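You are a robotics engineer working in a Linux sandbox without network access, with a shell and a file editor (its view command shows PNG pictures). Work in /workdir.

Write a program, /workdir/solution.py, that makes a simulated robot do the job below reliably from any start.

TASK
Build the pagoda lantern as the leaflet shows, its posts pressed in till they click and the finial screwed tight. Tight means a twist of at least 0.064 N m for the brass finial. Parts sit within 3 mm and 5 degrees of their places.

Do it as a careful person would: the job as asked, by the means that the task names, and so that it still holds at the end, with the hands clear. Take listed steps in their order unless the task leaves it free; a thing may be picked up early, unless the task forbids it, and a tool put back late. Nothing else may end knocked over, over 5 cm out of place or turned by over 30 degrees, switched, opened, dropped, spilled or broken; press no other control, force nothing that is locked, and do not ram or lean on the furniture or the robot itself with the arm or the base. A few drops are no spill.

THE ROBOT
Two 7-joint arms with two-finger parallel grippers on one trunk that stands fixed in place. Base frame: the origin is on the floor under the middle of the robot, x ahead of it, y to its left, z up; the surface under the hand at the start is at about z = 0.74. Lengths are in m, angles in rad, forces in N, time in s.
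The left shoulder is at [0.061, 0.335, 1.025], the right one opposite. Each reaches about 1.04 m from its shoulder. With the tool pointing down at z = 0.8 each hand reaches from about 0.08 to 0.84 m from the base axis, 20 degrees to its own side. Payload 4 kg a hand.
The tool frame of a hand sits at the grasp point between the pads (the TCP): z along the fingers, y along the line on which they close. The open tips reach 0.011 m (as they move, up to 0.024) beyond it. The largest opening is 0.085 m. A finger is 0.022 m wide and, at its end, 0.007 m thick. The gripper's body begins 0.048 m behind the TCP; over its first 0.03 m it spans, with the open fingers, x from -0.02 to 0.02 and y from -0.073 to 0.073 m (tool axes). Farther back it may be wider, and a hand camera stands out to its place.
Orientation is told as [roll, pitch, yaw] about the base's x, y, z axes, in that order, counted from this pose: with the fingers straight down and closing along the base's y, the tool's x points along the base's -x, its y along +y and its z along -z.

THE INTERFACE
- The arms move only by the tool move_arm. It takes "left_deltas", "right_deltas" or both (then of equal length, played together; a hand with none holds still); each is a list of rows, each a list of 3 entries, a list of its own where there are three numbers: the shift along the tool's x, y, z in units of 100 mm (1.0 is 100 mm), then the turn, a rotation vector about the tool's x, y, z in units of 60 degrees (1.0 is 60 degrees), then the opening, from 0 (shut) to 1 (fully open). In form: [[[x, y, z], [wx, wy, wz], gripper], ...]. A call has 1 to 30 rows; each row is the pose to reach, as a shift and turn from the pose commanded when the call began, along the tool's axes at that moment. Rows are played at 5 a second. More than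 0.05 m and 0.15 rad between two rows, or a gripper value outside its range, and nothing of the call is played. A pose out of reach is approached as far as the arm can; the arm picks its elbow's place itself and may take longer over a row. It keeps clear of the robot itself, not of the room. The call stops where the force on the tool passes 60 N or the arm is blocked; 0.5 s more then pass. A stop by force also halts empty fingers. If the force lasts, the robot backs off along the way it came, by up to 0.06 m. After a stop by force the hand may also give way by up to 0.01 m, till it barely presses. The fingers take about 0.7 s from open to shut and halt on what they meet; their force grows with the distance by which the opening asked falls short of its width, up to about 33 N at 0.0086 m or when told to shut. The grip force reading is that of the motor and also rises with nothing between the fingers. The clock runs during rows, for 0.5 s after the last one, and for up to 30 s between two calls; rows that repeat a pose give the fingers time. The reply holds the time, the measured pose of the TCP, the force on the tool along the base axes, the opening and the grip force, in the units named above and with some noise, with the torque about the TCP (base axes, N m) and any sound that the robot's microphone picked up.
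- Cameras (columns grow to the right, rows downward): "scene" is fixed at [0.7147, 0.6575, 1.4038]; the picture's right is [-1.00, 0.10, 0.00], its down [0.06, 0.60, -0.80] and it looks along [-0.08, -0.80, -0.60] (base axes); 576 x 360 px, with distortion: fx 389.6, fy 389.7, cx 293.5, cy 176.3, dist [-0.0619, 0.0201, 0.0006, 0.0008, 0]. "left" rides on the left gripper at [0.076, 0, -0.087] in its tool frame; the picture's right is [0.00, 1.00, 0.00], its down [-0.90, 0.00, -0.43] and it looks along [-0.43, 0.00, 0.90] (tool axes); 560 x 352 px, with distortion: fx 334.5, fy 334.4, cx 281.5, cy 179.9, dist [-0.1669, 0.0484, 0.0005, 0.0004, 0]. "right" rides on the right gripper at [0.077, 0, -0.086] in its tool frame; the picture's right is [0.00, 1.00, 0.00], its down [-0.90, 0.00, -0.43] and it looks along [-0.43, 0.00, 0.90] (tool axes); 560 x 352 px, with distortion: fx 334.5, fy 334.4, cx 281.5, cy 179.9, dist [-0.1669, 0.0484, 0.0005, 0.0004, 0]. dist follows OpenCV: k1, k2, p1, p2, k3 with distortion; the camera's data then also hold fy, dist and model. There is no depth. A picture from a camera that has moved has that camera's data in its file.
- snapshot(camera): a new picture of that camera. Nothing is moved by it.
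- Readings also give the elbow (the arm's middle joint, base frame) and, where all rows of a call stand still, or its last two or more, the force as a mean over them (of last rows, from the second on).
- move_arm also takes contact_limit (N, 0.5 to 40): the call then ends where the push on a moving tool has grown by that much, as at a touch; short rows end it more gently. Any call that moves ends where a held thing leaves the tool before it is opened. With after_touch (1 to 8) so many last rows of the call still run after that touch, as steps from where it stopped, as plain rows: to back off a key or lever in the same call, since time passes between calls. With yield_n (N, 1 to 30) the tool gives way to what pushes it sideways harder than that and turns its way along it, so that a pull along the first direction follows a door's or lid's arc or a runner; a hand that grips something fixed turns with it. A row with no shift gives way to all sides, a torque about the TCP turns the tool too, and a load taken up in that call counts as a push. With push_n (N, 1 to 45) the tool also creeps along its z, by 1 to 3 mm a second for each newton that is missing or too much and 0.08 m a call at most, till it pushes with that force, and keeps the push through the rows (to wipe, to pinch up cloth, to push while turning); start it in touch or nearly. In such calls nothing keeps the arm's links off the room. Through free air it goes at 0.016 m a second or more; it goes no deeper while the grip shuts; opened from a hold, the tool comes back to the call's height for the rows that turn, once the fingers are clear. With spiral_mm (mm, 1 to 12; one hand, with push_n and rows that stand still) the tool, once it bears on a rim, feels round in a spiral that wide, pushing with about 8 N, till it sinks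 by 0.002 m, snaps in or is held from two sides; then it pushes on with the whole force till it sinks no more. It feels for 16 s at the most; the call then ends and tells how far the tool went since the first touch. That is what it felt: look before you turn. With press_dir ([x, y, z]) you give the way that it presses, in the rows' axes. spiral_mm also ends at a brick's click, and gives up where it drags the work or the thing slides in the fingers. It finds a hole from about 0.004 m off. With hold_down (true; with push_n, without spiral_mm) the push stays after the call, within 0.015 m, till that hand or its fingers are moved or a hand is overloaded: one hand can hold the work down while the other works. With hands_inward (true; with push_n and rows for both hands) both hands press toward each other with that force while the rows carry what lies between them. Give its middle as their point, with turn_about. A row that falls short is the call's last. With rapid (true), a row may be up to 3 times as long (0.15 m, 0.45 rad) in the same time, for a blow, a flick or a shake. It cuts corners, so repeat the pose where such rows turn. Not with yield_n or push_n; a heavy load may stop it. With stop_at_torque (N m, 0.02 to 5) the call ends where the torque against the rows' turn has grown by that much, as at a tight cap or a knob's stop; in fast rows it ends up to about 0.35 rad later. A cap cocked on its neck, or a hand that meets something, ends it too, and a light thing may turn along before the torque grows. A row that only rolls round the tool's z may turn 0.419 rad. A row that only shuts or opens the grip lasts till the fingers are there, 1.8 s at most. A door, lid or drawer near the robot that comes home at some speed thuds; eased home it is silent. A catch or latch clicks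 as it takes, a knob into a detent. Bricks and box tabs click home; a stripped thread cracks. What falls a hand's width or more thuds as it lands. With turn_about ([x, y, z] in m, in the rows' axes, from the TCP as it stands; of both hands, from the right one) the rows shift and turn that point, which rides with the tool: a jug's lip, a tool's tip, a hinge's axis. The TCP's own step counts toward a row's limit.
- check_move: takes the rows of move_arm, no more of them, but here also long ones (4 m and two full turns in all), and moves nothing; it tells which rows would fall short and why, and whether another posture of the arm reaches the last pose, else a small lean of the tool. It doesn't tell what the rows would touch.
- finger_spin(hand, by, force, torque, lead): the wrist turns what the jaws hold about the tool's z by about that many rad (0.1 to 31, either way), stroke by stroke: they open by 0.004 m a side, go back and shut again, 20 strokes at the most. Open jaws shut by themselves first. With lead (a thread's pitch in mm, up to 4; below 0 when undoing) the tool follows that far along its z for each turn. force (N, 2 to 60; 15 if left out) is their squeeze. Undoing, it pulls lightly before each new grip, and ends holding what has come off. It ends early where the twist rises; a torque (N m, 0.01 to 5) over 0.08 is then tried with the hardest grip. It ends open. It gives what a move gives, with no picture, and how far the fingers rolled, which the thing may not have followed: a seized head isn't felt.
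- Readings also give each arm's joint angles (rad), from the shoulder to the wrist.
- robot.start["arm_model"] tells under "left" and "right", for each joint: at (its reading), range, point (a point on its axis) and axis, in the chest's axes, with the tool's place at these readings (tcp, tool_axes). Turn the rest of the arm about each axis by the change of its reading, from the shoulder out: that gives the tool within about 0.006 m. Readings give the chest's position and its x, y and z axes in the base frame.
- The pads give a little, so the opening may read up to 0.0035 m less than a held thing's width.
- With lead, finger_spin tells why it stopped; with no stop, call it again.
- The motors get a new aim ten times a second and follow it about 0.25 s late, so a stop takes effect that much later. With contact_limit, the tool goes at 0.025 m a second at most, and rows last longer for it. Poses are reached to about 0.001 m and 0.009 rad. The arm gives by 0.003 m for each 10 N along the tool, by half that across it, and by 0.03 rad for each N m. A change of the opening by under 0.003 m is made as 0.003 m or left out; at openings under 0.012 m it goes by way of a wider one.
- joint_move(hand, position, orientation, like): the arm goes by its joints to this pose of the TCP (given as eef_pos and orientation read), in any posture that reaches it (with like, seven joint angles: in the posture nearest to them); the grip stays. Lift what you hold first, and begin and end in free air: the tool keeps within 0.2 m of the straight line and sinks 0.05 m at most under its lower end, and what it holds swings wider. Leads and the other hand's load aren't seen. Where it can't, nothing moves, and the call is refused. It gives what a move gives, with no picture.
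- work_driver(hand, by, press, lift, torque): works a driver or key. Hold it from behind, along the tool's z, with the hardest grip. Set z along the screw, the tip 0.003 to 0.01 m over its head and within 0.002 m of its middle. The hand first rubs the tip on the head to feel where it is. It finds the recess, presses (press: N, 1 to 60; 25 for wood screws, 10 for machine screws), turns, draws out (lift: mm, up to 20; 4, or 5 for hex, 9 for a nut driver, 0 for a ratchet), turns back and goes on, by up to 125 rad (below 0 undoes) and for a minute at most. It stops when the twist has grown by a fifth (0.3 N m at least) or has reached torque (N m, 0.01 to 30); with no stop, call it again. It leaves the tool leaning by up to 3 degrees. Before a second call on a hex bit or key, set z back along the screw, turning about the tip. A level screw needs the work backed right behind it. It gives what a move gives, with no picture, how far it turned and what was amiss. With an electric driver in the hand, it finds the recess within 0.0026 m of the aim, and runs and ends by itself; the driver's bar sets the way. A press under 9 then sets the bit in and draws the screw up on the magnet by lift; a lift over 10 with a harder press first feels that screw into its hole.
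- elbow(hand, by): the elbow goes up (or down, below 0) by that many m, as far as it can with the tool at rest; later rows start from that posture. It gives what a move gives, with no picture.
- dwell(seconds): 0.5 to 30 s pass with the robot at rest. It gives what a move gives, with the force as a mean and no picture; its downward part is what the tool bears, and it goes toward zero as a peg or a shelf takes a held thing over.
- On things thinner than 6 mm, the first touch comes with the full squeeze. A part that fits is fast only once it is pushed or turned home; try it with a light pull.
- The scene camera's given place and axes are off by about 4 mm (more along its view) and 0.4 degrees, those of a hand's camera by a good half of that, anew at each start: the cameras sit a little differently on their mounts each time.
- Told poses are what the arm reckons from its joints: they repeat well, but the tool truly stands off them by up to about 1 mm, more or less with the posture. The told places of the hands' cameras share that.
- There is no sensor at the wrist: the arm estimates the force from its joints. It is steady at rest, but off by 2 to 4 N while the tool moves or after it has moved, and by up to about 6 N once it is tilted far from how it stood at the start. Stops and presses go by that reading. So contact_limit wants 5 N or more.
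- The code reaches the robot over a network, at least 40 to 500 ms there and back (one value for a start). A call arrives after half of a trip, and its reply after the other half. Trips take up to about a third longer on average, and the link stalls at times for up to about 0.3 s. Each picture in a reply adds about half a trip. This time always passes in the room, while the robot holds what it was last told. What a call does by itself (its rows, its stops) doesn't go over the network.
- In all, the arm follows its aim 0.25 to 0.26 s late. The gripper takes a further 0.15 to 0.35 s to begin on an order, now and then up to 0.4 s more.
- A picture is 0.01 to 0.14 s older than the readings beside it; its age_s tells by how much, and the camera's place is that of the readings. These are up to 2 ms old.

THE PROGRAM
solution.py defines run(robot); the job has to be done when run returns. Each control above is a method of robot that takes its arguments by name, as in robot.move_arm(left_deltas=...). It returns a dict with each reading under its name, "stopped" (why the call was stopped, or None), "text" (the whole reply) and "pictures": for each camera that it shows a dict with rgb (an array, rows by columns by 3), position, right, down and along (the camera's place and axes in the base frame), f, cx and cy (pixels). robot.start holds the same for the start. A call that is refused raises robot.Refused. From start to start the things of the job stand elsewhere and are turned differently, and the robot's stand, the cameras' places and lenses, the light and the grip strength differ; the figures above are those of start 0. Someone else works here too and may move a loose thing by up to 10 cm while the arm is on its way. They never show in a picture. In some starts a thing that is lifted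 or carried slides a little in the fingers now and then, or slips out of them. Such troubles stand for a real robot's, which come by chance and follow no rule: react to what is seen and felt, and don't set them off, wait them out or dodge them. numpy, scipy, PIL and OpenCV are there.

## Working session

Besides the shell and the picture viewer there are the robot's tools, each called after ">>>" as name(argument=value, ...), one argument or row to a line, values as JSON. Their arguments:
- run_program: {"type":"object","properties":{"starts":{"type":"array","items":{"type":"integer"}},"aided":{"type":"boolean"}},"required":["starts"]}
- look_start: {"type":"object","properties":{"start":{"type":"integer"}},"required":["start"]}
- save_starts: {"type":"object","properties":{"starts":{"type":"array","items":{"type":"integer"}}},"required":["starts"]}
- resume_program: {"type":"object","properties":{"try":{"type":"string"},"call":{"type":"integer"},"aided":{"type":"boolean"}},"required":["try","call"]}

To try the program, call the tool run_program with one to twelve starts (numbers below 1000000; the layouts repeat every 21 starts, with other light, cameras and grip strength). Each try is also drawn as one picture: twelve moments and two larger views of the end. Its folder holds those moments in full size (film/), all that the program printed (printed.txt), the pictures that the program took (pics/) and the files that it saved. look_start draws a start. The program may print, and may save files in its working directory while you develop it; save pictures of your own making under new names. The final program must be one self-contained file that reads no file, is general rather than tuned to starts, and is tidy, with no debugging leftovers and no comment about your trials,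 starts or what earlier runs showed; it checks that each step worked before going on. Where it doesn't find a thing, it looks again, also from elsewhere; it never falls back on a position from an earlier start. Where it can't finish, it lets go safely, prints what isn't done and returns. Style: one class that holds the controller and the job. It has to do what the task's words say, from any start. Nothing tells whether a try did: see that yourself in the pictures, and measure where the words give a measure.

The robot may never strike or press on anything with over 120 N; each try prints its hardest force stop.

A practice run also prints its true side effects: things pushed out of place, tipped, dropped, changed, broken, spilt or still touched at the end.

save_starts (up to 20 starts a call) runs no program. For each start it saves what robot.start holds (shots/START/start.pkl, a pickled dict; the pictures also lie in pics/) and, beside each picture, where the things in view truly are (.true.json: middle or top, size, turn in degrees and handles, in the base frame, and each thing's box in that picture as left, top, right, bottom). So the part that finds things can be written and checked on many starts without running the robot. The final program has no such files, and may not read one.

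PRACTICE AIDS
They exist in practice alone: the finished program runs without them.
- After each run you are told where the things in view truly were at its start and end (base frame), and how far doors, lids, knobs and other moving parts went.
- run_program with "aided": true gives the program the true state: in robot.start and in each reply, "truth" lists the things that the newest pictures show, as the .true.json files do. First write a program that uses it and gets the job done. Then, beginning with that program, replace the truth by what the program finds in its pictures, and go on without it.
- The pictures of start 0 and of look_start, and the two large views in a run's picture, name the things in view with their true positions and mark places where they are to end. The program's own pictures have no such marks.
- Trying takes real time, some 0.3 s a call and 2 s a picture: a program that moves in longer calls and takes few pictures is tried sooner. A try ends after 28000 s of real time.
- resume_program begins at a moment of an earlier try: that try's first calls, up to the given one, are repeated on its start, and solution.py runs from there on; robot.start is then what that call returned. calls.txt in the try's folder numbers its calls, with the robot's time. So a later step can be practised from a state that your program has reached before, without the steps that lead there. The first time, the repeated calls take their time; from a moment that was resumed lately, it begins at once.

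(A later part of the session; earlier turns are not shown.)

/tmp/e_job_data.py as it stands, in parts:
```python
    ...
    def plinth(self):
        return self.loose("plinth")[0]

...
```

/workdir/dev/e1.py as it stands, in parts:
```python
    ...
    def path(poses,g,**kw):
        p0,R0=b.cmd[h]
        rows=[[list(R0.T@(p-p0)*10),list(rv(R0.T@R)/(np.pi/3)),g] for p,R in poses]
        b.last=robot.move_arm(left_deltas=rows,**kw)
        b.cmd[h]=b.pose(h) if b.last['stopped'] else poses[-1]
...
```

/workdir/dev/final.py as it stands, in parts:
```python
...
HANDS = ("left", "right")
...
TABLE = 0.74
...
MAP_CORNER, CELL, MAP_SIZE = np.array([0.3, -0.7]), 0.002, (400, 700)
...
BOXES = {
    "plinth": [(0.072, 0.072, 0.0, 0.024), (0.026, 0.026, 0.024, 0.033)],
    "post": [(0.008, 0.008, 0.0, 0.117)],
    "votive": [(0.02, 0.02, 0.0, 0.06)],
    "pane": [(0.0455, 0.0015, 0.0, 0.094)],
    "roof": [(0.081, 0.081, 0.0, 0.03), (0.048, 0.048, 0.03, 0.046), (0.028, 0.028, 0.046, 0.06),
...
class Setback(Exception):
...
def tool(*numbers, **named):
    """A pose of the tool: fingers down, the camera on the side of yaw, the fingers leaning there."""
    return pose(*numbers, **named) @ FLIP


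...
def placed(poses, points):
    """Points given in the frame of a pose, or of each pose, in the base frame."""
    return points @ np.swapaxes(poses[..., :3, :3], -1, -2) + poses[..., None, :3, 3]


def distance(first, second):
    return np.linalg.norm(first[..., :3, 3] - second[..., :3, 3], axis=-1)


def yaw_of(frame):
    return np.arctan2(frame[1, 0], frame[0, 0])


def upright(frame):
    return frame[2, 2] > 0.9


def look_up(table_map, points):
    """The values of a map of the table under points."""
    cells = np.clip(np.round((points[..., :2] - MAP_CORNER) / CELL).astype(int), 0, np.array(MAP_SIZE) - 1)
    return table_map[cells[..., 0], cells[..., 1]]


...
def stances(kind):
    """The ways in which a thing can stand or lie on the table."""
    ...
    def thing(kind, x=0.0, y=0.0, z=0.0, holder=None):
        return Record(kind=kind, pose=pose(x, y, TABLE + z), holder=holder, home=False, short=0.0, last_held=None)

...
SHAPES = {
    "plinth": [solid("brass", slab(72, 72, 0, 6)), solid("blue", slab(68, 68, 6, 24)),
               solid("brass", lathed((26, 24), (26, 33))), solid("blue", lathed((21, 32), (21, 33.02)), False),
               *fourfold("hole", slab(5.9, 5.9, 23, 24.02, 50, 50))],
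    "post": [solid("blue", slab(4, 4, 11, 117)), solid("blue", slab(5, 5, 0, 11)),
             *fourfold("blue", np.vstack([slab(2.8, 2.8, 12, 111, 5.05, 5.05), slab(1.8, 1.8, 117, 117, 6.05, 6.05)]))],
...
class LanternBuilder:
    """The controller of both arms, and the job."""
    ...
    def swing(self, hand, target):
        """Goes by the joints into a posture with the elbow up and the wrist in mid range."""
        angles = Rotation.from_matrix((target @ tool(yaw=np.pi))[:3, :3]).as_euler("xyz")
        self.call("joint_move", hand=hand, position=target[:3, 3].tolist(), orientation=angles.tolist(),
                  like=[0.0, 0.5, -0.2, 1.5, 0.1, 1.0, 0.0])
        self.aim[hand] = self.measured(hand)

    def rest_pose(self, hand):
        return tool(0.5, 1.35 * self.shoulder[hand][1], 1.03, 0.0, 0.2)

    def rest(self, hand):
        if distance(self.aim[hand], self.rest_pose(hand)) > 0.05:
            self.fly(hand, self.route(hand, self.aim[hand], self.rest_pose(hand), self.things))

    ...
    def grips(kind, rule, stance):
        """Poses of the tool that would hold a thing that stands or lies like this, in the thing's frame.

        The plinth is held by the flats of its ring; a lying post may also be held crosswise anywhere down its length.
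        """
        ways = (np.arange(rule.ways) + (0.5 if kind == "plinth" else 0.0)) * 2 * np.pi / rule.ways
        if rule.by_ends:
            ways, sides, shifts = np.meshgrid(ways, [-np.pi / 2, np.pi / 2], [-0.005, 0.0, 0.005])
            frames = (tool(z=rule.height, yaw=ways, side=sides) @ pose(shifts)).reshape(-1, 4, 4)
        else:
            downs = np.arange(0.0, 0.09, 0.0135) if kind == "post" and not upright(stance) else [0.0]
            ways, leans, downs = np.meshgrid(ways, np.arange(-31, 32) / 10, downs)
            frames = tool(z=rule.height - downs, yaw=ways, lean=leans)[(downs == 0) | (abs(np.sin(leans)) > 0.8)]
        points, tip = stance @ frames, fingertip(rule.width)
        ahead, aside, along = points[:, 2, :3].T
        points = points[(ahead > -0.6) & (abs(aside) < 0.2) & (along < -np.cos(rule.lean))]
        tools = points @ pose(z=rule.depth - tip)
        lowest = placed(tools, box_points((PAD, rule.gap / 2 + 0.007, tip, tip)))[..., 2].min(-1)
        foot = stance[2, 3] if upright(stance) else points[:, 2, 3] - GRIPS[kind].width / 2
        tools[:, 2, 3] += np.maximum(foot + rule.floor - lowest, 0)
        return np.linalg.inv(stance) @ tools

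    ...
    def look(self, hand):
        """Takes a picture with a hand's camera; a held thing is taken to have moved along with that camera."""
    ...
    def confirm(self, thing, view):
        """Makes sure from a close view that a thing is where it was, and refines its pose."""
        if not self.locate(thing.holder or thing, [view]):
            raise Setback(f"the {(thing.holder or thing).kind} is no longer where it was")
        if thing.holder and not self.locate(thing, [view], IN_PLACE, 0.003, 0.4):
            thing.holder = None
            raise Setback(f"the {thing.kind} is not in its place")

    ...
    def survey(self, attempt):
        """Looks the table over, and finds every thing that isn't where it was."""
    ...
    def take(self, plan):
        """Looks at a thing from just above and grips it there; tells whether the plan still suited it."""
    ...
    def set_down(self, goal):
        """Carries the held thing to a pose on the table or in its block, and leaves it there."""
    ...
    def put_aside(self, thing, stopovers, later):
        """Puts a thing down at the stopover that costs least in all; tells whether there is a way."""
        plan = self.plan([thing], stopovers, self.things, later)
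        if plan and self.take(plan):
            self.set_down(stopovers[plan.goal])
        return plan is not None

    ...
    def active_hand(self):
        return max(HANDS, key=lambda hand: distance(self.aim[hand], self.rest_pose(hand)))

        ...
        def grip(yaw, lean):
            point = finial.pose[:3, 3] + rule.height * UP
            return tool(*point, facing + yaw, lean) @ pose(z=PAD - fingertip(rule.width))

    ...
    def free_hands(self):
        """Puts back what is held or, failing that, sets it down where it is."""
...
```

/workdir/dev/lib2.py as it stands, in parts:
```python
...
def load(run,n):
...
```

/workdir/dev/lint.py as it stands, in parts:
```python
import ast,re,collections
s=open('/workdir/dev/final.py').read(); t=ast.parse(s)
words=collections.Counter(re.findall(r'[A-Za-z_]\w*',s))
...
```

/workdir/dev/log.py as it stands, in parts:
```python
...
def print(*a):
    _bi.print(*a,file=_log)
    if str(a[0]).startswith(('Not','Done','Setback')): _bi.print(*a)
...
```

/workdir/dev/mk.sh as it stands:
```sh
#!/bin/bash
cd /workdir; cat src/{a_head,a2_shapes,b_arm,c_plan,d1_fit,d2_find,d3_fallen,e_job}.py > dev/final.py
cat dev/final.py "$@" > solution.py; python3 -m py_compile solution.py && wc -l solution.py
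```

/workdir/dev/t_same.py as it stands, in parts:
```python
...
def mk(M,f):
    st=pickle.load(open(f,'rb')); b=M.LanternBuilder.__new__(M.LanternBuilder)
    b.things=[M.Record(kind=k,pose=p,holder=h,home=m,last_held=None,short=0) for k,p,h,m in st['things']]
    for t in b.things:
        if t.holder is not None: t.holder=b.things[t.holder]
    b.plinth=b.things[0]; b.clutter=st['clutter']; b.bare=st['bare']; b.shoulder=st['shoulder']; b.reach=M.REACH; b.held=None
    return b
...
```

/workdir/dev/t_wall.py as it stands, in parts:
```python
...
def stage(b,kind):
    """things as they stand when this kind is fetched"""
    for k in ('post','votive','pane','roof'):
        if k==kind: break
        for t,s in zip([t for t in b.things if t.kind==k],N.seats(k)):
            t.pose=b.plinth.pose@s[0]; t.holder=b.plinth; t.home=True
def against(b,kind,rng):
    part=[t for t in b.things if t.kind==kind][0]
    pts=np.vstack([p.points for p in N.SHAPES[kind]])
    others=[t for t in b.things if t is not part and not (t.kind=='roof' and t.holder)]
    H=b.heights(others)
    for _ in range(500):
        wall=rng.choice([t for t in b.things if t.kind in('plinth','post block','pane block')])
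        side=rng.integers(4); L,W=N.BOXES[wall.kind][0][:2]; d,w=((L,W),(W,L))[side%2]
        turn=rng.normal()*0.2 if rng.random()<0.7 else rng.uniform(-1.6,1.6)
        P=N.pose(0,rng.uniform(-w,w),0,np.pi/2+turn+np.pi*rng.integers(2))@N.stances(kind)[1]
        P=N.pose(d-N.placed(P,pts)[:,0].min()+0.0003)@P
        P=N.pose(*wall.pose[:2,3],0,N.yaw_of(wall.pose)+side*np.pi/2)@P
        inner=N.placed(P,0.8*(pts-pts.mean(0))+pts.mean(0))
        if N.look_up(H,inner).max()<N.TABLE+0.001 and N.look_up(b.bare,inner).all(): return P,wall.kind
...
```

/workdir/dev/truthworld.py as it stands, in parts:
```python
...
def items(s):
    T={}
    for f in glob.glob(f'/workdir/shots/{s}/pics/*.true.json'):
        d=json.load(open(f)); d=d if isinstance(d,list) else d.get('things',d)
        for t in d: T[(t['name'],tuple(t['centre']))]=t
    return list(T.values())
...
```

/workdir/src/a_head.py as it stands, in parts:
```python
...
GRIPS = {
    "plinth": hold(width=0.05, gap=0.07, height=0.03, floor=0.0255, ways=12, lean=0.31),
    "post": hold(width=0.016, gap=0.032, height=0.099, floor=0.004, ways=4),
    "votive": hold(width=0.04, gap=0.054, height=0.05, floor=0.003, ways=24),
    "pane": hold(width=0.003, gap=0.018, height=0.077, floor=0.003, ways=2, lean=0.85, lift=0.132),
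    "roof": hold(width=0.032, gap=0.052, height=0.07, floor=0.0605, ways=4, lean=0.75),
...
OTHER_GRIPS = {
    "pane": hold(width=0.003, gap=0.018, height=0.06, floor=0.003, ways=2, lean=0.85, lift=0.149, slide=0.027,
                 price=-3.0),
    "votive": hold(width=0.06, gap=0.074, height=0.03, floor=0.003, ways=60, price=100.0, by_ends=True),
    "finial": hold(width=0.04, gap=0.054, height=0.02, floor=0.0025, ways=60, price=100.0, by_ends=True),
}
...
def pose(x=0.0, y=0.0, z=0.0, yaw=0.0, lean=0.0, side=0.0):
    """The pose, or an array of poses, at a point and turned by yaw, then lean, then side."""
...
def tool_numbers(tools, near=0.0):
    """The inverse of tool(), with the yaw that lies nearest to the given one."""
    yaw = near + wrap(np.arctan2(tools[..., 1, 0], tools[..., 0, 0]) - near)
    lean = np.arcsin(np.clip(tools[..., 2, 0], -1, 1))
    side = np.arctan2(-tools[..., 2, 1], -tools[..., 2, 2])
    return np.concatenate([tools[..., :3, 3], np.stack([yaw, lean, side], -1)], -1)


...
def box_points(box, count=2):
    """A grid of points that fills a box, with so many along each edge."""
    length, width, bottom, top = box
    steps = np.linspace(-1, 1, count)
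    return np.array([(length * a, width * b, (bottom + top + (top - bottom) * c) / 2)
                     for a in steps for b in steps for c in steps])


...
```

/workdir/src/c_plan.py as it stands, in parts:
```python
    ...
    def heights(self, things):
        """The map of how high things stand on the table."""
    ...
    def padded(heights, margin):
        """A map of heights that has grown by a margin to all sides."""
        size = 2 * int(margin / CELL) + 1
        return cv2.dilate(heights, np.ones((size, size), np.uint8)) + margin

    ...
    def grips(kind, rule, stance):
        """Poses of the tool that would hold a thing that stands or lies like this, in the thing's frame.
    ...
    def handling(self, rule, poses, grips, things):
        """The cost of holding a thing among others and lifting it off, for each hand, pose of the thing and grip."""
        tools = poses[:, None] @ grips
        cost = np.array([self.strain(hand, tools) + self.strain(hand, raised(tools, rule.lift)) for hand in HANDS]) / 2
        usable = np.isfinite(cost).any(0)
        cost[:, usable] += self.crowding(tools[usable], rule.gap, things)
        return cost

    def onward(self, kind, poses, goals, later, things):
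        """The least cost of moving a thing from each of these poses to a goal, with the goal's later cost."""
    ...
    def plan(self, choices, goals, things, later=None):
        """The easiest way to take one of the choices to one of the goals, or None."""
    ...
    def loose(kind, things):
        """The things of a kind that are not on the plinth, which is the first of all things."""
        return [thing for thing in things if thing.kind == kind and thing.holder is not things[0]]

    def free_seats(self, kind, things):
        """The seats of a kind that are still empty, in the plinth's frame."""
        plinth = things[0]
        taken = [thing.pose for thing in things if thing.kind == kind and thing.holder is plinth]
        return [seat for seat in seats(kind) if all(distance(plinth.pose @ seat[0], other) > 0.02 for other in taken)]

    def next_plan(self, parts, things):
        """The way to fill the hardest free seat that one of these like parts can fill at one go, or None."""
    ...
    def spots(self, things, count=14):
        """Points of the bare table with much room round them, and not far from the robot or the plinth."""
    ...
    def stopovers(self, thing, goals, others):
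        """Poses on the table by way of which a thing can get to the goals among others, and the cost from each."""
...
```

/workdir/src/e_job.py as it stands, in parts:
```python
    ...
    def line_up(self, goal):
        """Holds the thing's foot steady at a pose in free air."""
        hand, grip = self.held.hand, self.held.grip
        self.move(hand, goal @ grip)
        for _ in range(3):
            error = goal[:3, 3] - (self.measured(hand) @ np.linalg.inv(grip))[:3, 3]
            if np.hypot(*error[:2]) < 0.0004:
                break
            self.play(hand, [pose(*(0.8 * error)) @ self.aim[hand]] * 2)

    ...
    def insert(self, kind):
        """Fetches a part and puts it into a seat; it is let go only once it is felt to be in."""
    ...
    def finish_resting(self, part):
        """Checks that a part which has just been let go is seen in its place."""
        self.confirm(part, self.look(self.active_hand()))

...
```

```bash
cd /workdir && cat > dev/t_wall2.py <<'E'
from t_wall import *
def why(r):
    kind,wall,res,f,seed=r; b=mk(N,f); stage(b,kind); P,_=against(b,kind,np.random.default_rng(seed))
    part=[t for t in b.things if t.kind==kind][0]; part.pose=P; others=[t for t in b.things if t is not part]
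    rule=N.OTHER_GRIPS[kind]; g=b.grips(kind,rule,P)
    def ok(g,things): return np.isfinite(b.handling(rule,P[None],g,things)).any()
    if ok(g,others): return kind,wall,'no place or route'
    if not ok(g,[]): return kind,wall,'reach/clutter'
    wide=np.concatenate([g@N.pose(s) for s in (-0.003,0.003)])
    if ok(wide,others): return kind,wall,'8mm shift helps'
    if not ok(g,[t for t in others if t.kind==wall]): return kind,wall,'wall itself'
    return kind,wall,'other things'
if __name__=='__main__':
    R=[r for r in pickle.load(open('/tmp/wall.pk','rb')) if r[2]=='none']
    with Pool(4) as p: W=p.map(why,R)
    for k,v in sorted(collections.Counter(W).items()): print(k,v)
E
cd dev && time python3 t_wall2.py
```

```text
('finial', 'pane block', '8mm shift helps') 4
('finial', 'pane block', 'other things') 5
('finial', 'pane block', 'wall itself') 16
('finial', 'plinth', 'other things') 20
('finial', 'plinth', 'wall itself') 20
('finial', 'post block', '8mm shift helps') 6
('finial', 'post block', 'other things') 1
('finial', 'post block', 'reach/clutter') 3
('finial', 'post block', 'wall itself') 7
('votive', 'pane block', '8mm shift helps') 1
('votive', 'pane block', 'other things') 1
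('votive', 'pane block', 'wall itself') 3
('votive', 'plinth', '8mm shift helps') 1
('votive', 'plinth', 'other things') 21
('votive', 'plinth', 'wall itself') 6
('votive', 'post block', '8mm shift helps') 1
('votive', 'post block', 'no place or route') 1
('votive', 'post block', 'other things') 2
('votive', 'post block', 'reach/clutter') 1
('votive', 'post block', 'wall itself') 5
real	0m2.443s
user	0m4.152s
sys	0m0.172s
```

```bash
cd /workdir && sed -i 's/\[:,0\].min()+0.0003)@P/[:,0].min()+0.0003+max(rng.uniform(-0.012,0.02),0))@P/' dev/t_wall.py && cat > /tmp/sum.py <<'E'
import pickle,collections
R=pickle.load(open('/tmp/wall.pk','rb'))
for k in ('finial','votive'):
    print(k,{w:dict(collections.Counter(r[2] for r in R if r[0]==k and (r[1]=='plinth')==w)) for w in (False,True)})
E
python3 dev/t_wall.py >/dev/null; python3 /tmp/sum.py
cp dev/final.py /tmp/final_keep.py
python3 - <<'E'
s=open('/workdir/dev/final.py').read()
s=s.replace("ways, sides, shifts = np.meshgrid(ways, [-np.pi / 2, np.pi / 2], [-0.005, 0.0, 0.005])","ways, sides, shifts, skews = np.meshgrid(ways, [-np.pi / 2, np.pi / 2], [-0.006, 0.0, 0.006],[-0.3,0,0.3])").replace("@ pose(shifts))","@ pose(shifts,yaw=skews))")
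open('/workdir/dev/final.py','w').write(s)
E
python3 dev/t_wall.py >/dev/null; python3 /tmp/sum.py; cp /tmp/final_keep.py dev/final.py
```

```text
finial {False: {'ends': 46, 'plain': 11, 'none': 21}, True: {'none': 35, 'ends': 7}}
votive {False: {'ends': 50, 'plain': 11, 'none': 11}, True: {'none': 28, 'ends': 15, 'plain': 5}}
finial {False: {'ends': 55, 'plain': 11, 'none': 12}, True: {'none': 33, 'ends': 9}}
votive {False: {'ends': 57, 'plain': 11, 'none': 4}, True: {'none': 23, 'ends': 20, 'plain': 5}}
```

```bash
cd /workdir && python3 - <<'E'
p='src/c_plan.py'; s=open(p).read()
a='''            ways, sides, shifts = np.meshgrid(ways, [-np.pi / 2, np.pi / 2], [-0.005, 0.0, 0.005])
            frames = (tool(z=rule.height, yaw=ways, side=sides) @ pose(shifts)).reshape(-1, 4, 4)
'''
b='''            ways, sides, shifts, skews = np.meshgrid(ways, [-np.pi / 2, np.pi / 2], [-0.006, 0, 0.006], [-0.3, 0, 0.3])
            frames = (tool(z=rule.height, yaw=ways, side=sides) @ pose(shifts, yaw=skews)).reshape(-1, 4, 4)
'''
assert a in s; open(p,'w').write(s.replace(a,b))
E
cat > dev/exp_wall.py <<'E'

def _against(b,part,rng):
    kind=part.kind; pts=np.vstack([p.points for p in SHAPES[kind]]); H=b.heights([t for t in b.things if t is not part])
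    for _ in range(500):
        wall=rng.choice([t for t in b.things if t.kind in('plinth','post block','pane block')])
        side=rng.integers(4); L,W=BOXES[wall.kind][0][:2]; d,w=((L,W),(W,L))[side%2]
        P=pose(0,rng.uniform(-w,w),0,np.pi/2+rng.normal()*0.35+np.pi*rng.integers(2))@stances(kind)[1]
        P=pose(d-placed(P,pts)[:,0].min()+0.002)@P
        P=pose(*wall.pose[:2,3],0,yaw_of(wall.pose)+side*np.pi/2)@P
        inner=placed(P,1.1*(pts-pts.mean(0))+pts.mean(0))
        if look_up(H,placed(P,0.9*(pts-pts.mean(0))+pts.mean(0))).max()<TABLE+0.001 and look_up(b.bare,inner).all() and inner[:,0].min()>np.argwhere(b.bare)[:,0].min()*CELL+MAP_CORNER[0]+0.03: return P
def _desc(p):
    y=p.grip[:3,1]; c=np.linalg.inv(p.grip)@[0,0,p.rule.height,1]
    return 'ends %s skew %.2f shift %.0f'%(p.rule.by_ends,np.arccos(min(abs(y[2]),1)),c[0]*1e3)
_take=LanternBuilder.take
def _t(s,p):
    print('EXP  take',p.thing.kind,_desc(p)); r=_take(s,p); print('EXP    ->',r,'op %.4f'%s.reading[p.hand+'_opening']); return r
LanternBuilder.take=_t
def _build(s):
    for hand in HANDS: s.swing(hand,s.rest_pose(hand))
    s.survey(0); rng=np.random.default_rng(int(s.plinth.pose[0,3]*1e3))
    for trial in range(8):
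        kind=('finial','votive')[trial%2]; part=s.loose(kind,s.things)[0]; others=[t for t in s.things if t is not part]
        print('EXP trial',trial,kind)
        try:
            if upright(part.pose):
                x,y=s.spots(others).T[:,:,None]; G=(pose(x,y,0.0,np.arange(16)*np.pi/8)@stances(kind)[1]).reshape(-1,4,4)
                s.put_aside(part,G,None)
            for _ in range(25):
                P=_against(s,part,rng); plan=s.plan([part],P[None],s.things)
                if plan and plan.rule.by_ends: break
            else: print('EXP no pose'); continue
            if not s.take(plan): continue
            s.set_down(P); s.confirm(part,s.look(plan.hand)); print('EXP  laid, off %.1f'%(distance(part.pose,P)*1e3))
            goals=s.plinth.pose@np.concatenate(s.free_seats(kind,s.things))
            r=s.put_aside(part,*s.stopovers(part,goals,others)); P=part.pose
            s.confirm(part,s.look(s.active_hand())); print('EXP  taken out',r,'off %.1f'%(distance(part.pose,P)*1e3))
        except Setback as e:
            print('EXP  setback',e)
            try: s.free_hands(); s.survey(1)
            except Setback as e: print('EXP  lost',e); break
    s.rest('left'); s.rest('right')
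LanternBuilder.build=_build
E
dev/mk.sh dev/log.py dev/exp_wall.py; awk 'length>120' dev/final.py
```

```text
1605 solution.py
```

>>> run_program(
  starts=[0,2,9],
  aided=true,
)

```text
start 0: the program ran to its end; ended at 303 s after 161 calls; force stops 0; side effects: none; picture: runs/039_start0/film.png
truly, at the start (base frame, m): lantern plinth middle [0.663, -0.011, 0.756], turned -179.0 degrees; fretwork pane middle [0.623, 0.248, 0.793], turned 0.0 degrees; fretwork pane middle [0.623, 0.198, 0.793], turned 0.0 degrees; fretwork pane middle [0.624, 0.148, 0.793], turned 0.0 degrees; fretwork pane middle [0.624, 0.098, 0.793], turned 0.0 degrees; pink votive middle [0.832, 0.041, 0.77], turned 165.0 degrees; pagoda roof middle [0.82, -0.215, 0.784], turned -90.0 degrees; grooved post middle [0.627, -0.272, 0.808], turned -82.0 degrees; grooved post middle [0.636, -0.331, 0.808], turned -82.0 degrees; grooved post middle [0.695, -0.323, 0.808], turned -82.0 degrees; grooved post middle [0.686, -0.263, 0.808], turned -82.0 degrees; brass finial middle [0.641, -0.173, 0.754], turned 152.0 degrees; drip pan middle [0.66, -0.438, 0.765], turned -90.0 degrees; post block middle [0.661, -0.297, 0.751], turned -82.0 degrees; pane block middle [0.623, 0.173, 0.753], turned -90.0 degrees; drip pan middle [0.66, -0.525, 0.765], turned -90.0 degrees
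truly, at the end (base frame, m): lantern plinth middle [0.663, -0.011, 0.756], turned -179.0 degrees; fretwork pane middle [0.623, 0.248, 0.793], turned 0.0 degrees; fretwork pane middle [0.623, 0.198, 0.793], turned 0.0 degrees; fretwork pane middle [0.624, 0.148, 0.793], turned 0.0 degrees; fretwork pane middle [0.624, 0.098, 0.793], turned 0.0 degrees; pink votive middle [0.832, 0.041, 0.77], turned 165.0 degrees; pagoda roof middle [0.82, -0.215, 0.784], turned -90.0 degrees; grooved post middle [0.627, -0.272, 0.808], turned -82.0 degrees; grooved post middle [0.636, -0.331, 0.808], turned -82.0 degrees; grooved post middle [0.695, -0.323, 0.808], turned -82.0 degrees; grooved post middle [0.686, -0.263, 0.808], turned -82.0 degrees; brass finial middle [0.635, -0.135, 0.753], turned 62.0 degrees; drip pan middle [0.66, -0.438, 0.765], turned -90.0 degrees; drip pan middle [0.66, -0.525, 0.765], turned -90.0 degrees; drip pan middle [0.66, -0.612, 0.765], turned -90.0 degrees; drip pan middle [0.738, -0.481, 0.765], turned -90.0 degrees

start 2: the program ran to its end; ended at 448 s after 214 calls; force stops 0; side effects: none; picture: runs/039_start2/film.png
truly, at the start (base frame, m): lantern plinth middle [0.655, -0.021, 0.756], turned -84.0 degrees; fretwork pane middle [0.625, 0.258, 0.793], turned 6.0 degrees; fretwork pane middle [0.63, 0.208, 0.793], turned 6.0 degrees; fretwork pane middle [0.636, 0.159, 0.793], turned 6.0 degrees; fretwork pane middle [0.641, 0.109, 0.793], turned 6.0 degrees; pink votive middle [0.743, 0.214, 0.77], turned 68.0 degrees; pagoda roof middle [0.817, -0.225, 0.784], turned -78.0 degrees; grooved post middle [0.618, -0.154, 0.808], turned -105.0 degrees; grooved post middle [0.602, -0.212, 0.808], turned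 -105.0 degrees; grooved post middle [0.66, -0.228, 0.808], turned -105.0 degrees; grooved post middle [0.676, -0.17, 0.808], turned -105.0 degrees; brass finial middle [0.817, 0.001, 0.754], turned -147.0 degrees; pane block middle [0.633, 0.184, 0.753], turned -84.0 degrees; post block middle [0.639, -0.191, 0.751], turned -105.0 degrees; drip pan middle [0.66, -0.438, 0.765], turned -90.0 degrees; drip pan middle [0.66, -0.525, 0.765], turned -90.0 degrees
truly, at the end (base frame, m): lantern plinth middle [0.655, -0.021, 0.756], turned -84.0 degrees; fretwork pane middle [0.625, 0.258, 0.793], turned 6.0 degrees; fretwork pane middle [0.63, 0.208, 0.793], turned 6.0 degrees; fretwork pane middle [0.636, 0.159, 0.793], turned 6.0 degrees; fretwork pane middle [0.641, 0.109, 0.793], turned 6.0 degrees; pink votive middle [0.743, 0.214, 0.77], turned 68.0 degrees; pagoda roof middle [0.817, -0.225, 0.784], turned -78.0 degrees; grooved post middle [0.618, -0.154, 0.808], turned -105.0 degrees; grooved post middle [0.602, -0.212, 0.808], turned -105.0 degrees; grooved post middle [0.66, -0.228, 0.808], turned -105.0 degrees; grooved post middle [0.676, -0.17, 0.808], turned -105.0 degrees; brass finial middle [0.598, -0.37, 0.754], turned 23.0 degrees; drip pan middle [0.66, -0.438, 0.765], turned -90.0 degrees; drip pan middle [0.66, -0.525, 0.765], turned -90.0 degrees; drip pan middle [0.66, -0.612, 0.765], turned -90.0 degrees; drip pan middle [0.738, -0.481, 0.765], turned -90.0 degrees

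start 9: the program ran to its end; ended at 363 s after 185 calls; force stops 0; side effects: none; picture: runs/039_start9/film.png
truly, at the start (base frame, m): lantern plinth middle [0.59, 0.001, 0.756], turned -8.0 degrees; fretwork pane middle [0.593, 0.363, 0.793], turned -3.0 degrees; fretwork pane middle [0.591, 0.313, 0.793], turned -3.0 degrees; fretwork pane middle [0.588, 0.263, 0.793], turned -3.0 degrees; fretwork pane middle [0.585, 0.213, 0.793], turned -3.0 degrees; pink votive middle [0.697, 0.153, 0.77], turned -145.0 degrees; pagoda roof middle [0.786, -0.157, 0.784], turned -87.0 degrees; grooved post middle [0.553, -0.157, 0.808], turned -71.0 degrees; grooved post middle [0.572, -0.214, 0.808], turned -71.0 degrees; grooved post middle [0.628, -0.195, 0.808], turned -71.0 degrees; grooved post middle [0.609, -0.138, 0.808], turned -71.0 degrees; brass finial middle [0.772, 0.145, 0.754], turned 129.0 degrees; pane block middle [0.589, 0.288, 0.753], turned -93.0 degrees; post block middle [0.591, -0.176, 0.751], turned -71.0 degrees; drip pan middle [0.61, -0.338, 0.765], turned -90.0 degrees; drip pan middle [0.61, -0.425, 0.765], turned -90.0 degrees
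truly, at the end (base frame, m): lantern plinth middle [0.59, 0.001, 0.756], turned -8.0 degrees; fretwork pane middle [0.593, 0.363, 0.793], turned -3.0 degrees; fretwork pane middle [0.591, 0.313, 0.793], turned -3.0 degrees; fretwork pane middle [0.588, 0.263, 0.793], turned -3.0 degrees; fretwork pane middle [0.585, 0.213, 0.793], turned -3.0 degrees; pink votive middle [0.697, 0.153, 0.77], turned -145.0 degrees; pagoda roof middle [0.786, -0.157, 0.784], turned -87.0 degrees; grooved post middle [0.553, -0.157, 0.808], turned -71.0 degrees; grooved post middle [0.572, -0.214, 0.808], turned -71.0 degrees; grooved post middle [0.628, -0.195, 0.808], turned -71.0 degrees; grooved post middle [0.609, -0.138, 0.808], turned -71.0 degrees; brass finial middle [0.564, 0.135, 0.753], turned 136.0 degrees; drip pan middle [0.61, -0.425, 0.765], turned -90.0 degrees; drip pan middle [0.61, -0.512, 0.765], turned -90.0 degrees; drip pan middle [0.61, -0.338, 0.765], turned -90.0 degrees; drip pan middle [0.688, -0.469, 0.765], turned -90.0 degrees
```

```bash
cd /workdir && for r in runs/039_*; do echo $r; grep "EXP\|Traceback\|Error" $r/log.txt | sed 's/^EXP *//' | tr '\n' '|' | sed 's/trial/\n&/g; s/take finial//g; s/take votive//g'; echo; done
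```

```text
runs/039_start0

trial 0 finial| ends True skew 0.00 shift -5|-> True op 0.0400|laid, off 1.5| ends True skew 0.30 shift -5|-> True op 0.0424|taken out True off 0.9|
trial 1 votive|no pose|
trial 2 finial| ends True skew 0.00 shift 6|-> True op 0.0400|laid, off 1.6| ends True skew 0.30 shift 6|-> True op 0.0419|taken out True off 0.9|
trial 3 votive|no pose|
trial 4 finial| ends True skew 0.30 shift -2|-> True op 0.0424|laid, off 0.1| ends True skew 0.30 shift -2|-> True op 0.0424|taken out True off 1.2|
trial 5 votive|no pose|
trial 6 finial| ends True skew 0.00 shift -8|-> True op 0.0400|laid, off 1.4| ends True skew 0.30 shift -7|-> True op 0.0419|taken out True off 0.7|
trial 7 votive|no pose|
runs/039_start2

trial 0 finial| ends True skew 0.00 shift -10|-> True op 0.0400|setback the finial is no longer where it was|
trial 1 votive|no pose|
trial 2 finial| ends True skew 0.00 shift 4|-> True op 0.0400|laid, off 1.6| ends True skew 0.00 shift -5|-> True op 0.0397|taken out True off 2.4|
trial 3 votive|no pose|
trial 4 finial| ends True skew 0.00 shift -6|-> True op 0.0400|setback the finial is no longer where it was|
trial 5 votive|no pose|
trial 6 finial| ends True skew 0.00 shift -0|-> True op 0.0406|laid, off 1.9| ends True skew 0.00 shift 6|-> True op 0.0406|setback the finial is no longer where it was|
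trial 7 votive|no pose|
runs/039_start9

trial 0 finial| ends True skew 0.00 shift -6|-> True op 0.0400|laid, off 4.1| ends True skew 0.00 shift -6|-> True op 0.0396|taken out True off 9.7|
trial 1 votive|no pose|
trial 2 finial| ends True skew 0.00 shift -6|-> True op 0.0396|laid, off 4.6| ends True skew 0.30 shift 5|-> True op 0.0420|taken out True off 0.3|
trial 3 votive|no pose|
trial 4 finial| ends True skew 0.00 shift -6|-> True op 0.0408|laid, off 2.1| ends True skew 0.00 shift -6|-> True op 0.0404|setback the finial is no longer where it was|
trial 5 votive|no pose|
trial 6 finial| ends True skew 0.30 shift 0|-> True op 0.0420|laid, off 0.5| ends True skew 0.30 shift -5|-> True op 0.0424|taken out True off 2.6|
trial 7 votive|no pose|
```

```bash
cd /workdir && for r in 2 9; do grep -B7 -A9 "EXP  setback" runs/039_start$r/log.txt | grep -v "call \|map_table\|^--" | cut -c1-150 | head -36; done; grep "put_aside votive" runs/039_start*/log.txt | head -3; grep -h "put_aside votive\|pin_down votive" runs/02[0-9]_*/log.txt runs/03[15]_*/log.txt | awk '{print $2,$3,$4,$5,$6,$NF}' | sort | uniq -c | sort -rn | head -12
```

```text
 121.1   fit v17 finial q 0.96 d [-1.4  0.4 -0. ] err [-1.   0.9 -0.7] tilt 85
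 127.5   fit v18 finial q 0.96 d [ 0.7 -0.1  0. ] err [-1.   0.1 -1.7] tilt 85
 127.5 take finial left True cost 105.6 [0.815, 0.002, 0.774, -1.058, 0.521, 0.116] op 0.0400 cpu 27
EXP    -> True op 0.0400
 137.5 descend short -0.8 off [ 0.7 -0.6]
 137.5 lower finial short -0.8 [0.742, -0.003, 0.774, 0.257, 0.524, 0.117]
 140.7   fit v19 finial q 0.13 d [ 6.2  1.1 -0. ] err [-5.3 -1.2 -0.7] tilt 82
EXP  setback the finial is no longer where it was
 172.8   fit v27 plinth q 0.91 d [0.  0.1 0. ] err [0.4 0.4 0.5] tilt 0
 172.8   fit v27 roof q 0.89 d [-0.3 -0.2  0. ] err [0.4 0.7 0.5] tilt 0
 172.8   fit v27 post block q 0.90 d [-0.1 -0.   0. ] err [ 0.4 -0.1  0. ] tilt 0
 172.8   fit v27 pane block q 0.90 d [ 0. -0.  0.] err [ 0.2 -0.2  0. ] tilt 0
 172.8   fit v27 votive q 0.81 d [-0.1  0.  -0. ] err [ 0.4  0.3 -0. ] tilt 0
 172.8 pin_down finial 0.89 up 0.13 [0.758 0.002 0.754] err [ 0.4  0.4 -0.5] tilt 82
 198.2 pin_down finial 0.90 up 0.14 [0.759 0.003 0.753] err [ 0.7  0.7 -0.7] tilt 82
EXP trial 1 votive
 256.1   fit v38 finial q 0.88 d [-0.1 -0.3  0. ] err [ 0.3  0.9 -0.7] tilt 82
 261.8   fit v39 finial q 0.76 d [-0.7  0.4  0. ] err [ 0.3  1.5 -0.1] tilt 83
 261.8 take finial right True cost 107.1 [0.605, -0.298, 0.768, -1.599, -0.0, -0.101] op 0.0400 cpu 46
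EXP    -> True op 0.0400
 275.7 descend short -0.4 off [-0.4 -0.4]
 275.7 lower finial short -0.4 [0.623, 0.07, 0.768, 1.676, -0.006, -0.099]
 278.9   fit v40 finial q 0.00 d [ 0. -0. -0.] err [-0.3 -1.9 -0.7] tilt 90
EXP  setback the finial is no longer where it was
 310.9   fit v48 plinth q 0.89 d [ 0. -0.  0.] err [0.4 0.3 0.5] tilt 0
 310.9   fit v48 roof q 0.91 d [0.1 0.1 0. ] err [0.5 0.8 0.5] tilt 0
 310.9   fit v48 post block q 0.92 d [ 0.1 -0.   0. ] err [ 0.5 -0.1  0. ] tilt 0
 310.9   fit v48 pane block q 0.91 d [0. 0. 0.] err [ 0.2 -0.2  0. ] tilt 0
 310.9   fit v48 votive q 0.84 d [-0.  -0.2  0. ] err [ 0.4  0.1 -0. ] tilt 0
 310.9   fit v48 finial q 0.80 d [ 0.9  1.6 -0. ] err [ 0.5  0.6 -0.7] tilt 90
EXP trial 5 votive
 310.9 put_aside votive -> False [0.743 0.214 0.74 ] up 1.00
 369.8   fit v53 finial q 0.35 d [-0.8  0.6 -0. ] err [0.8 0.5 0.2] tilt 89
 369.8 take finial right True cost 117.2 [0.601, 0.064, 0.769, 1.635, 0.104, 0.101] op 0.0406 cpu 55
EXP    -> True op 0.0406
 378.9 descend short -0.1 off [-0.2 -0.1]
 236.3   fit v33 finial q 0.59 d [-0.9  1.4  0. ] err [-0.4 -0.8  1. ] tilt 90
 236.3 take finial left True cost 114.8 [0.554, 0.171, 0.768, -1.68, -0.0, -0.101] op 0.0404 cpu 36
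EXP    -> True op 0.0404
 247.1 descend short 0.5 off [ 0.2 -0.4]
 247.1 lower finial short 0.5 [0.722, 0.347, 0.768, -0.082, -0.002, -0.101]
 250.5 put_aside finial -> True [0.716 0.366 0.751] up 0.10
 250.5   fit v34 finial q 0.10 d [-6.9 -0.8 -0. ] err [11.  -3.8 -0.7] tilt 85
EXP  setback the finial is no longer where it was
 283.1   fit v42 plinth q 0.87 d [-0.1 -0.2 -0. ] err [-0.5  0.   0.5] tilt 0
 283.1   fit v42 roof q 0.90 d [ 0. -0.  0.] err [-0.7  1.8  0.5] tilt 0
 283.1   fit v42 post block q 0.90 d [-0.1 -0.2  0. ] err [-0.7  1.3 -0. ] tilt 0
 283.1   fit v42 pane block q 0.83 d [-0.4 -0.1  0. ] err [-0.4 -0.6  0. ] tilt 0
 283.1   fit v42 votive q 0.76 d [-0.   0.1  0. ] err [-0.9  0.8  0. ] tilt 0
 283.1 pin_down finial 0.96 up 0.09 [0.697 0.349 0.753] err [-0.  -0.  -0.7] tilt 85
 307.8 pin_down finial 0.98 up 0.09 [0.697 0.349 0.754] err [ 0.2 -0.4 -0.5] tilt 85
EXP trial 5 votive
runs/039_start0/log.txt: 149.9 put_aside votive -> False [0.833 0.04  0.74 ] up 1.00
runs/039_start0/log.txt: 191.3 put_aside votive -> False [0.833 0.04  0.74 ] up 1.00
runs/039_start0/log.txt: 245.8 put_aside votive -> False [0.833 0.04  0.74 ] up 1.00
      8 put_aside votive -> True [ 1.00
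      6 put_aside votive -> False [0.725 -0.00
      6 put_aside votive -> False [0.665 0.30
      5 put_aside votive -> False [0.772 -0.00
      5 put_aside votive -> False [0.687 0.00
      2 put_aside votive -> True [0.758 1.00
      2 pin_down votive 0.79 up 0.30 72
      2 pin_down votive 0.78 up 1.00 0
      2 pin_down votive 0.69 up 1.00 0
      1 put_aside votive -> True [0.76 1.00
      1 put_aside votive -> True [0.754 1.00
      1 put_aside votive -> True [0.75 1.00
```

```bash
cd /workdir/dev && cat > t_vot.py <<'E'
from t_wall import *
def chain(a):
    f,kind,seed=a; rng=np.random.default_rng(seed); b=mk(N,f); stage(b,kind); part=[t for t in b.things if t.kind==kind][0]
    others=[t for t in b.things if t is not part]; H=b.padded(b.heights(others),0.035)
    while True:
        P=N.pose(*(part.pose[:2,3]+rng.normal(size=2)*0.06),0,rng.uniform(0,6.3))@N.stances(kind)[1]
        pts=N.placed(P,N.box_points(N.BOXES[kind][0],4))
        if N.look_up(H,pts).max()<N.TABLE+0.036 and N.look_up(b.bare,pts).all(): break
    part.pose=P; steps=''
    goals=b.plinth.pose@np.concatenate(b.free_seats(kind,b.things))
    for _ in range(4):
        if N.upright(part.pose) and b.next_plan([part],b.things): return kind,steps+' ok',P[:2,3].round(2)
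        so,c=b.stopovers(part,goals,others); p=b.plan([part],so,b.things,c)
        if p is None: return kind,steps+' none(%d)'%min(len(so),1),P[:2,3].round(2)
        part.pose=so[p.goal]; steps+=('E' if p.rule.by_ends else '')+('S' if N.upright(part.pose) else 'L')
    return kind,steps+' loop',P[:2,3].round(2)
if __name__=='__main__':
    fs=sorted(glob.glob('/workdir/runs/035_*/state016.pk')+glob.glob('/workdir/runs/027_*/state016.pk'))
    with Pool(4) as p: R=p.map(chain,[(f,k,i*10+j) for i,f in enumerate(fs) for k in ('finial','votive') for j in range(4)])
    for k,v in sorted(collections.Counter(r[:2] for r in R).items()): print(k,v)
    print([(r[0][0],*r[2].tolist()) for r in R if 'ok' not in r[1]])
E
time python3 t_vot.py
```

```text
('finial', ' none(1)') 9
('finial', 'ELS ok') 5
('finial', 'LS ok') 42
('finial', 'S ok') 40
('votive', ' none(1)') 7
('votive', 'ELLS ok') 1
('votive', 'ELS ok') 11
('votive', 'LLS ok') 1
('votive', 'LS ok') 54
('votive', 'S ok') 22
[('v', 0.89, -0.0), ('f', 0.8, -0.11), ('v', 0.78, 0.1), ('v', 0.87, 0.0), ('f', 0.72, -0.07), ('f', 0.84, 0.06), ('f', 0.85, 0.14), ('f', 0.86, 0.16), ('v', 0.83, -0.02), ('v', 0.87, -0.02), ('f', 0.79, -0.03), ('f', 0.79, 0.05), ('f', 0.75, 0.01), ('f', 0.76, 0.12), ('v', 0.84, 0.06), ('v', 0.87, 0.09)]
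real	2m45.804s
user	4m53.127s
sys	0m32.966s
```

```bash
cd /workdir/dev && cat > /tmp/t.py <<'E'
import sys; sys.path.insert(0,'/workdir/dev')
from t_wall import *
for r in (0,2,9):
    b=mk(N,'/workdir/runs/039_start%d/state016.pk'%r); part=b.loose('votive',b.things)[0]; others=[t for t in b.things if t is not part]
    x,y=b.spots(others).T[:,:,None]; G=(N.pose(x,y,0.0,np.arange(16)*np.pi/8)@N.stances('votive')[1]).reshape(-1,4,4)
    rule=N.GRIPS['votive']; g=b.grips('votive',rule,part.pose)
    t=np.isfinite(b.handling(rule,part.pose[None],g,others)).any(1); p=np.isfinite(b.handling(rule,G,g,others)).any(1)
    print(r,t.sum(1),p.sum(1),(t&p).sum(1), N.tool_numbers(g[p.any(0)])[:,3:5].round(1).tolist()[:20])
E
python3 /tmp/t.py
```

```text
0 [51 32] [3 2] [0 0] [[0.0, -0.6], [0.0, -0.5], [-3.1, 1.0]]
2 [90  0] [3 3] [0 0] [[0.0, -0.6], [0.0, -0.5], [-3.1, 1.0]]
9 [203  46] [3 3] [0 0] [[0.0, -0.6], [0.0, -0.5], [-3.1, 1.0]]
```

```bash
cd /workdir && python3 - <<'E'
p='dev/exp_wall.py'; s=open(p).read()
s=s.replace("""                s.put_aside(part,G,None)
""","""                S=pose(x,y,TABLE).reshape(-1,4,4)
                if not s.put_aside(part,G,None):
                    s.put_aside(part,S,s.onward(kind,S,G,np.zeros(len(G)),others)); s.put_aside(part,G,None)
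""").replace("range(8):\n        kind=('finial','votive')[trial%2]","range(4):\n        kind='votive'")
s=s.replace("    s.rest('left'); s.rest('right')\n","""    for _ in range(3):
        try: print('EXP insert'); s.insert('votive'); s.finish_resting(part); print('EXP in'); break
        except Setback as e: print('EXP  setback',e); s.free_hands(); s.survey(1)
    s.rest('left'); s.rest('right')
""")
open(p,'w').write(s)
E
dev/mk.sh dev/log.py dev/exp_wall.py
```

```text
1610 solution.py
```

>>> run_program(
  starts=[0,2,9],
  aided=true,
)

```text
start 0: the program ran to its end; ended at 148 s after 60 calls; force stops 0; side effects: none; picture: runs/040_start0/film.png
truly, at the start (base frame, m): lantern plinth middle [0.663, -0.011, 0.756], turned -179.0 degrees; fretwork pane middle [0.623, 0.248, 0.793], turned 0.0 degrees; fretwork pane middle [0.623, 0.198, 0.793], turned 0.0 degrees; fretwork pane middle [0.624, 0.148, 0.793], turned 0.0 degrees; fretwork pane middle [0.624, 0.098, 0.793], turned 0.0 degrees; pink votive middle [0.832, 0.041, 0.77], turned 165.0 degrees; pagoda roof middle [0.82, -0.215, 0.784], turned -90.0 degrees; grooved post middle [0.627, -0.272, 0.808], turned -82.0 degrees; grooved post middle [0.636, -0.331, 0.808], turned -82.0 degrees; grooved post middle [0.695, -0.323, 0.808], turned -82.0 degrees; grooved post middle [0.686, -0.263, 0.808], turned -82.0 degrees; brass finial middle [0.641, -0.173, 0.754], turned 152.0 degrees; drip pan middle [0.66, -0.438, 0.765], turned -90.0 degrees; post block middle [0.661, -0.297, 0.751], turned -82.0 degrees; pane block middle [0.623, 0.173, 0.753], turned -90.0 degrees; drip pan middle [0.66, -0.525, 0.765], turned -90.0 degrees
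truly, at the end (base frame, m): lantern plinth middle [0.663, -0.011, 0.756], turned -179.0 degrees; fretwork pane middle [0.623, 0.248, 0.793], turned 0.0 degrees; fretwork pane middle [0.623, 0.198, 0.793], turned 0.0 degrees; fretwork pane middle [0.624, 0.148, 0.793], turned 0.0 degrees; fretwork pane middle [0.624, 0.098, 0.793], turned 0.0 degrees; pink votive middle [0.665, -0.01, 0.794], turned 133.0 degrees; pagoda roof middle [0.82, -0.215, 0.784], turned -90.0 degrees; grooved post middle [0.627, -0.272, 0.808], turned -82.0 degrees; grooved post middle [0.636, -0.331, 0.808], turned -82.0 degrees; grooved post middle [0.695, -0.323, 0.808], turned -82.0 degrees; grooved post middle [0.686, -0.263, 0.808], turned -82.0 degrees; brass finial middle [0.641, -0.173, 0.754], turned 152.0 degrees; drip pan middle [0.66, -0.438, 0.765], turned -90.0 degrees; drip pan middle [0.66, -0.525, 0.765], turned -90.0 degrees; drip pan middle [0.66, -0.612, 0.765], turned -90.0 degrees; drip pan middle [0.738, -0.481, 0.765], turned -90.0 degrees

start 2: the program ran to its end; ended at 147 s after 56 calls; force stops 0; side effects: none; picture: runs/040_start2/film.png
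truly, at the start (base frame, m): lantern plinth middle [0.655, -0.021, 0.756], turned -84.0 degrees; fretwork pane middle [0.625, 0.258, 0.793], turned 6.0 degrees; fretwork pane middle [0.63, 0.208, 0.793], turned 6.0 degrees; fretwork pane middle [0.636, 0.159, 0.793], turned 6.0 degrees; fretwork pane middle [0.641, 0.109, 0.793], turned 6.0 degrees; pink votive middle [0.743, 0.214, 0.77], turned 68.0 degrees; pagoda roof middle [0.817, -0.225, 0.784], turned -78.0 degrees; grooved post middle [0.618, -0.154, 0.808], turned -105.0 degrees; grooved post middle [0.602, -0.212, 0.808], turned -105.0 degrees; grooved post middle [0.66, -0.228, 0.808], turned -105.0 degrees; grooved post middle [0.676, -0.17, 0.808], turned -105.0 degrees; brass finial middle [0.817, 0.001, 0.754], turned -147.0 degrees; pane block middle [0.633, 0.184, 0.753], turned -84.0 degrees; post block middle [0.639, -0.191, 0.751], turned -105.0 degrees; drip pan middle [0.66, -0.438, 0.765], turned -90.0 degrees; drip pan middle [0.66, -0.525, 0.765], turned -90.0 degrees
truly, at the end (base frame, m): lantern plinth middle [0.655, -0.021, 0.756], turned -84.0 degrees; fretwork pane middle [0.625, 0.258, 0.793], turned 6.0 degrees; fretwork pane middle [0.63, 0.208, 0.793], turned 6.0 degrees; fretwork pane middle [0.636, 0.159, 0.793], turned 6.0 degrees; fretwork pane middle [0.641, 0.109, 0.793], turned 6.0 degrees; pink votive middle [0.655, -0.021, 0.794], turned 47.0 degrees; pagoda roof middle [0.817, -0.225, 0.784], turned -78.0 degrees; grooved post middle [0.618, -0.154, 0.808], turned -105.0 degrees; grooved post middle [0.602, -0.212, 0.808], turned -105.0 degrees; grooved post middle [0.66, -0.228, 0.808], turned -105.0 degrees; grooved post middle [0.676, -0.17, 0.808], turned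 -105.0 degrees; brass finial middle [0.817, 0.001, 0.754], turned -147.0 degrees; drip pan middle [0.66, -0.438, 0.765], turned -90.0 degrees; drip pan middle [0.66, -0.525, 0.765], turned -90.0 degrees; drip pan middle [0.66, -0.612, 0.765], turned -90.0 degrees; drip pan middle [0.738, -0.481, 0.765], turned -90.0 degrees

start 9: the program ran to its end; ended at 140 s after 55 calls; force stops 0; side effects: none; picture: runs/040_start9/film.png
truly, at the start (base frame, m): lantern plinth middle [0.59, 0.001, 0.756], turned -8.0 degrees; fretwork pane middle [0.593, 0.363, 0.793], turned -3.0 degrees; fretwork pane middle [0.591, 0.313, 0.793], turned -3.0 degrees; fretwork pane middle [0.588, 0.263, 0.793], turned -3.0 degrees; fretwork pane middle [0.585, 0.213, 0.793], turned -3.0 degrees; pink votive middle [0.697, 0.153, 0.77], turned -145.0 degrees; pagoda roof middle [0.786, -0.157, 0.784], turned -87.0 degrees; grooved post middle [0.553, -0.157, 0.808], turned -71.0 degrees; grooved post middle [0.572, -0.214, 0.808], turned -71.0 degrees; grooved post middle [0.628, -0.195, 0.808], turned -71.0 degrees; grooved post middle [0.609, -0.138, 0.808], turned -71.0 degrees; brass finial middle [0.772, 0.145, 0.754], turned 129.0 degrees; pane block middle [0.589, 0.288, 0.753], turned -93.0 degrees; post block middle [0.591, -0.176, 0.751], turned -71.0 degrees; drip pan middle [0.61, -0.338, 0.765], turned -90.0 degrees; drip pan middle [0.61, -0.425, 0.765], turned -90.0 degrees
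truly, at the end (base frame, m): lantern plinth middle [0.59, 0.001, 0.756], turned -8.0 degrees; fretwork pane middle [0.588, 0.263, 0.793], turned -3.0 degrees; fretwork pane middle [0.585, 0.213, 0.793], turned -3.0 degrees; pink votive middle [0.591, 0.001, 0.794], turned -155.0 degrees; pagoda roof middle [0.786, -0.157, 0.784], turned -87.0 degrees; grooved post middle [0.553, -0.157, 0.808], turned -71.0 degrees; grooved post middle [0.572, -0.214, 0.808], turned -71.0 degrees; grooved post middle [0.628, -0.195, 0.808], turned -71.0 degrees; grooved post middle [0.609, -0.138, 0.808], turned -71.0 degrees; brass finial middle [0.772, 0.145, 0.754], turned 129.0 degrees; drip pan middle [0.61, -0.425, 0.765], turned -90.0 degrees; drip pan middle [0.61, -0.512, 0.765], turned -90.0 degrees; drip pan middle [0.61, -0.338, 0.765], turned -90.0 degrees; drip pan middle [0.688, -0.469, 0.765], turned -90.0 degrees; drip pan middle [0.688, -0.381, 0.765], turned -90.0 degrees; pane block middle [0.589, 0.288, 0.753], turned -93.0 degrees
```

```bash
cd /workdir && for r in runs/040_*; do echo $r; grep "EXP\|Traceback\|Error" $r/log.txt | sed 's/^EXP *//' | tr '\n' '|' | sed 's/trial\|insert/\n&/g; s/take finial//g; s/take votive//g'; echo; done
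```

```text
runs/040_start0

trial 0 votive|no pose|
trial 1 votive|no pose|
trial 2 votive|no pose|
trial 3 votive|no pose|
insert| ends False skew 1.57 shift -0|-> True op 0.0397|in|
runs/040_start2

trial 0 votive|no pose|
trial 1 votive|no pose|
trial 2 votive|no pose|
trial 3 votive|no pose|
insert| ends False skew 1.57 shift 0|-> True op 0.0400|in|
runs/040_start9

trial 0 votive|no pose|
trial 1 votive|no pose|
trial 2 votive|no pose|
trial 3 votive|no pose|
insert| ends False skew 1.57 shift 0|-> True op 0.0396|in|
```

```bash
cd /workdir && python3 - <<'E'
p='dev/exp_wall.py'; s=open(p).read()
a=s[s.index("                S=pose(x,y,TABLE)"):s.index("            for _ in range(25):")]
s=s.replace(a,"""                for yaw in np.arange(24)*np.pi/12:
                    part.pose=pose(*part.pose[:3,3],yaw)
                    if s.put_aside(part,G,None): break
""")
open(p,'w').write(s)
E
cat > /tmp/t.py <<'E'
import sys; sys.path.insert(0,'/workdir/dev')
from t_wall import *
for r in (0,2,9):
    b=mk(N,'/workdir/runs/039_start%d/state016.pk'%r); part=b.loose('votive',b.things)[0]; others=[t for t in b.things if t is not part]
    x,y=b.spots(others).T[:,:,None]; G=(N.pose(x,y,0.0,np.arange(16)*np.pi/8)@N.stances('votive')[1]).reshape(-1,4,4); out=[]
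    for yaw in np.arange(24)*np.pi/12:
        part.pose=N.pose(*part.pose[:3,3],yaw); p=b.plan([part],G,b.things); out.append(p and round(p.cost))
    print(r,out)
E
python3 /tmp/t.py; dev/mk.sh dev/log.py dev/exp_wall.py
```

```text
0 [None, None, None, None, None, None, None, 7, 7, 9, None, 9, 9, 7, 7, None, 8, 8, None, None, None, None, None, None]
2 [None, None, None, None, None, None, None, None, None, None, None, None, None, None, None, None, None, None, None, None, None, None, None, None]
9 [None, None, None, None, 8, 8, None, 8, None, None, None, None, 9, None, 7, 7, 7, 7, 7, None, None, None, None, None]
1610 solution.py
```

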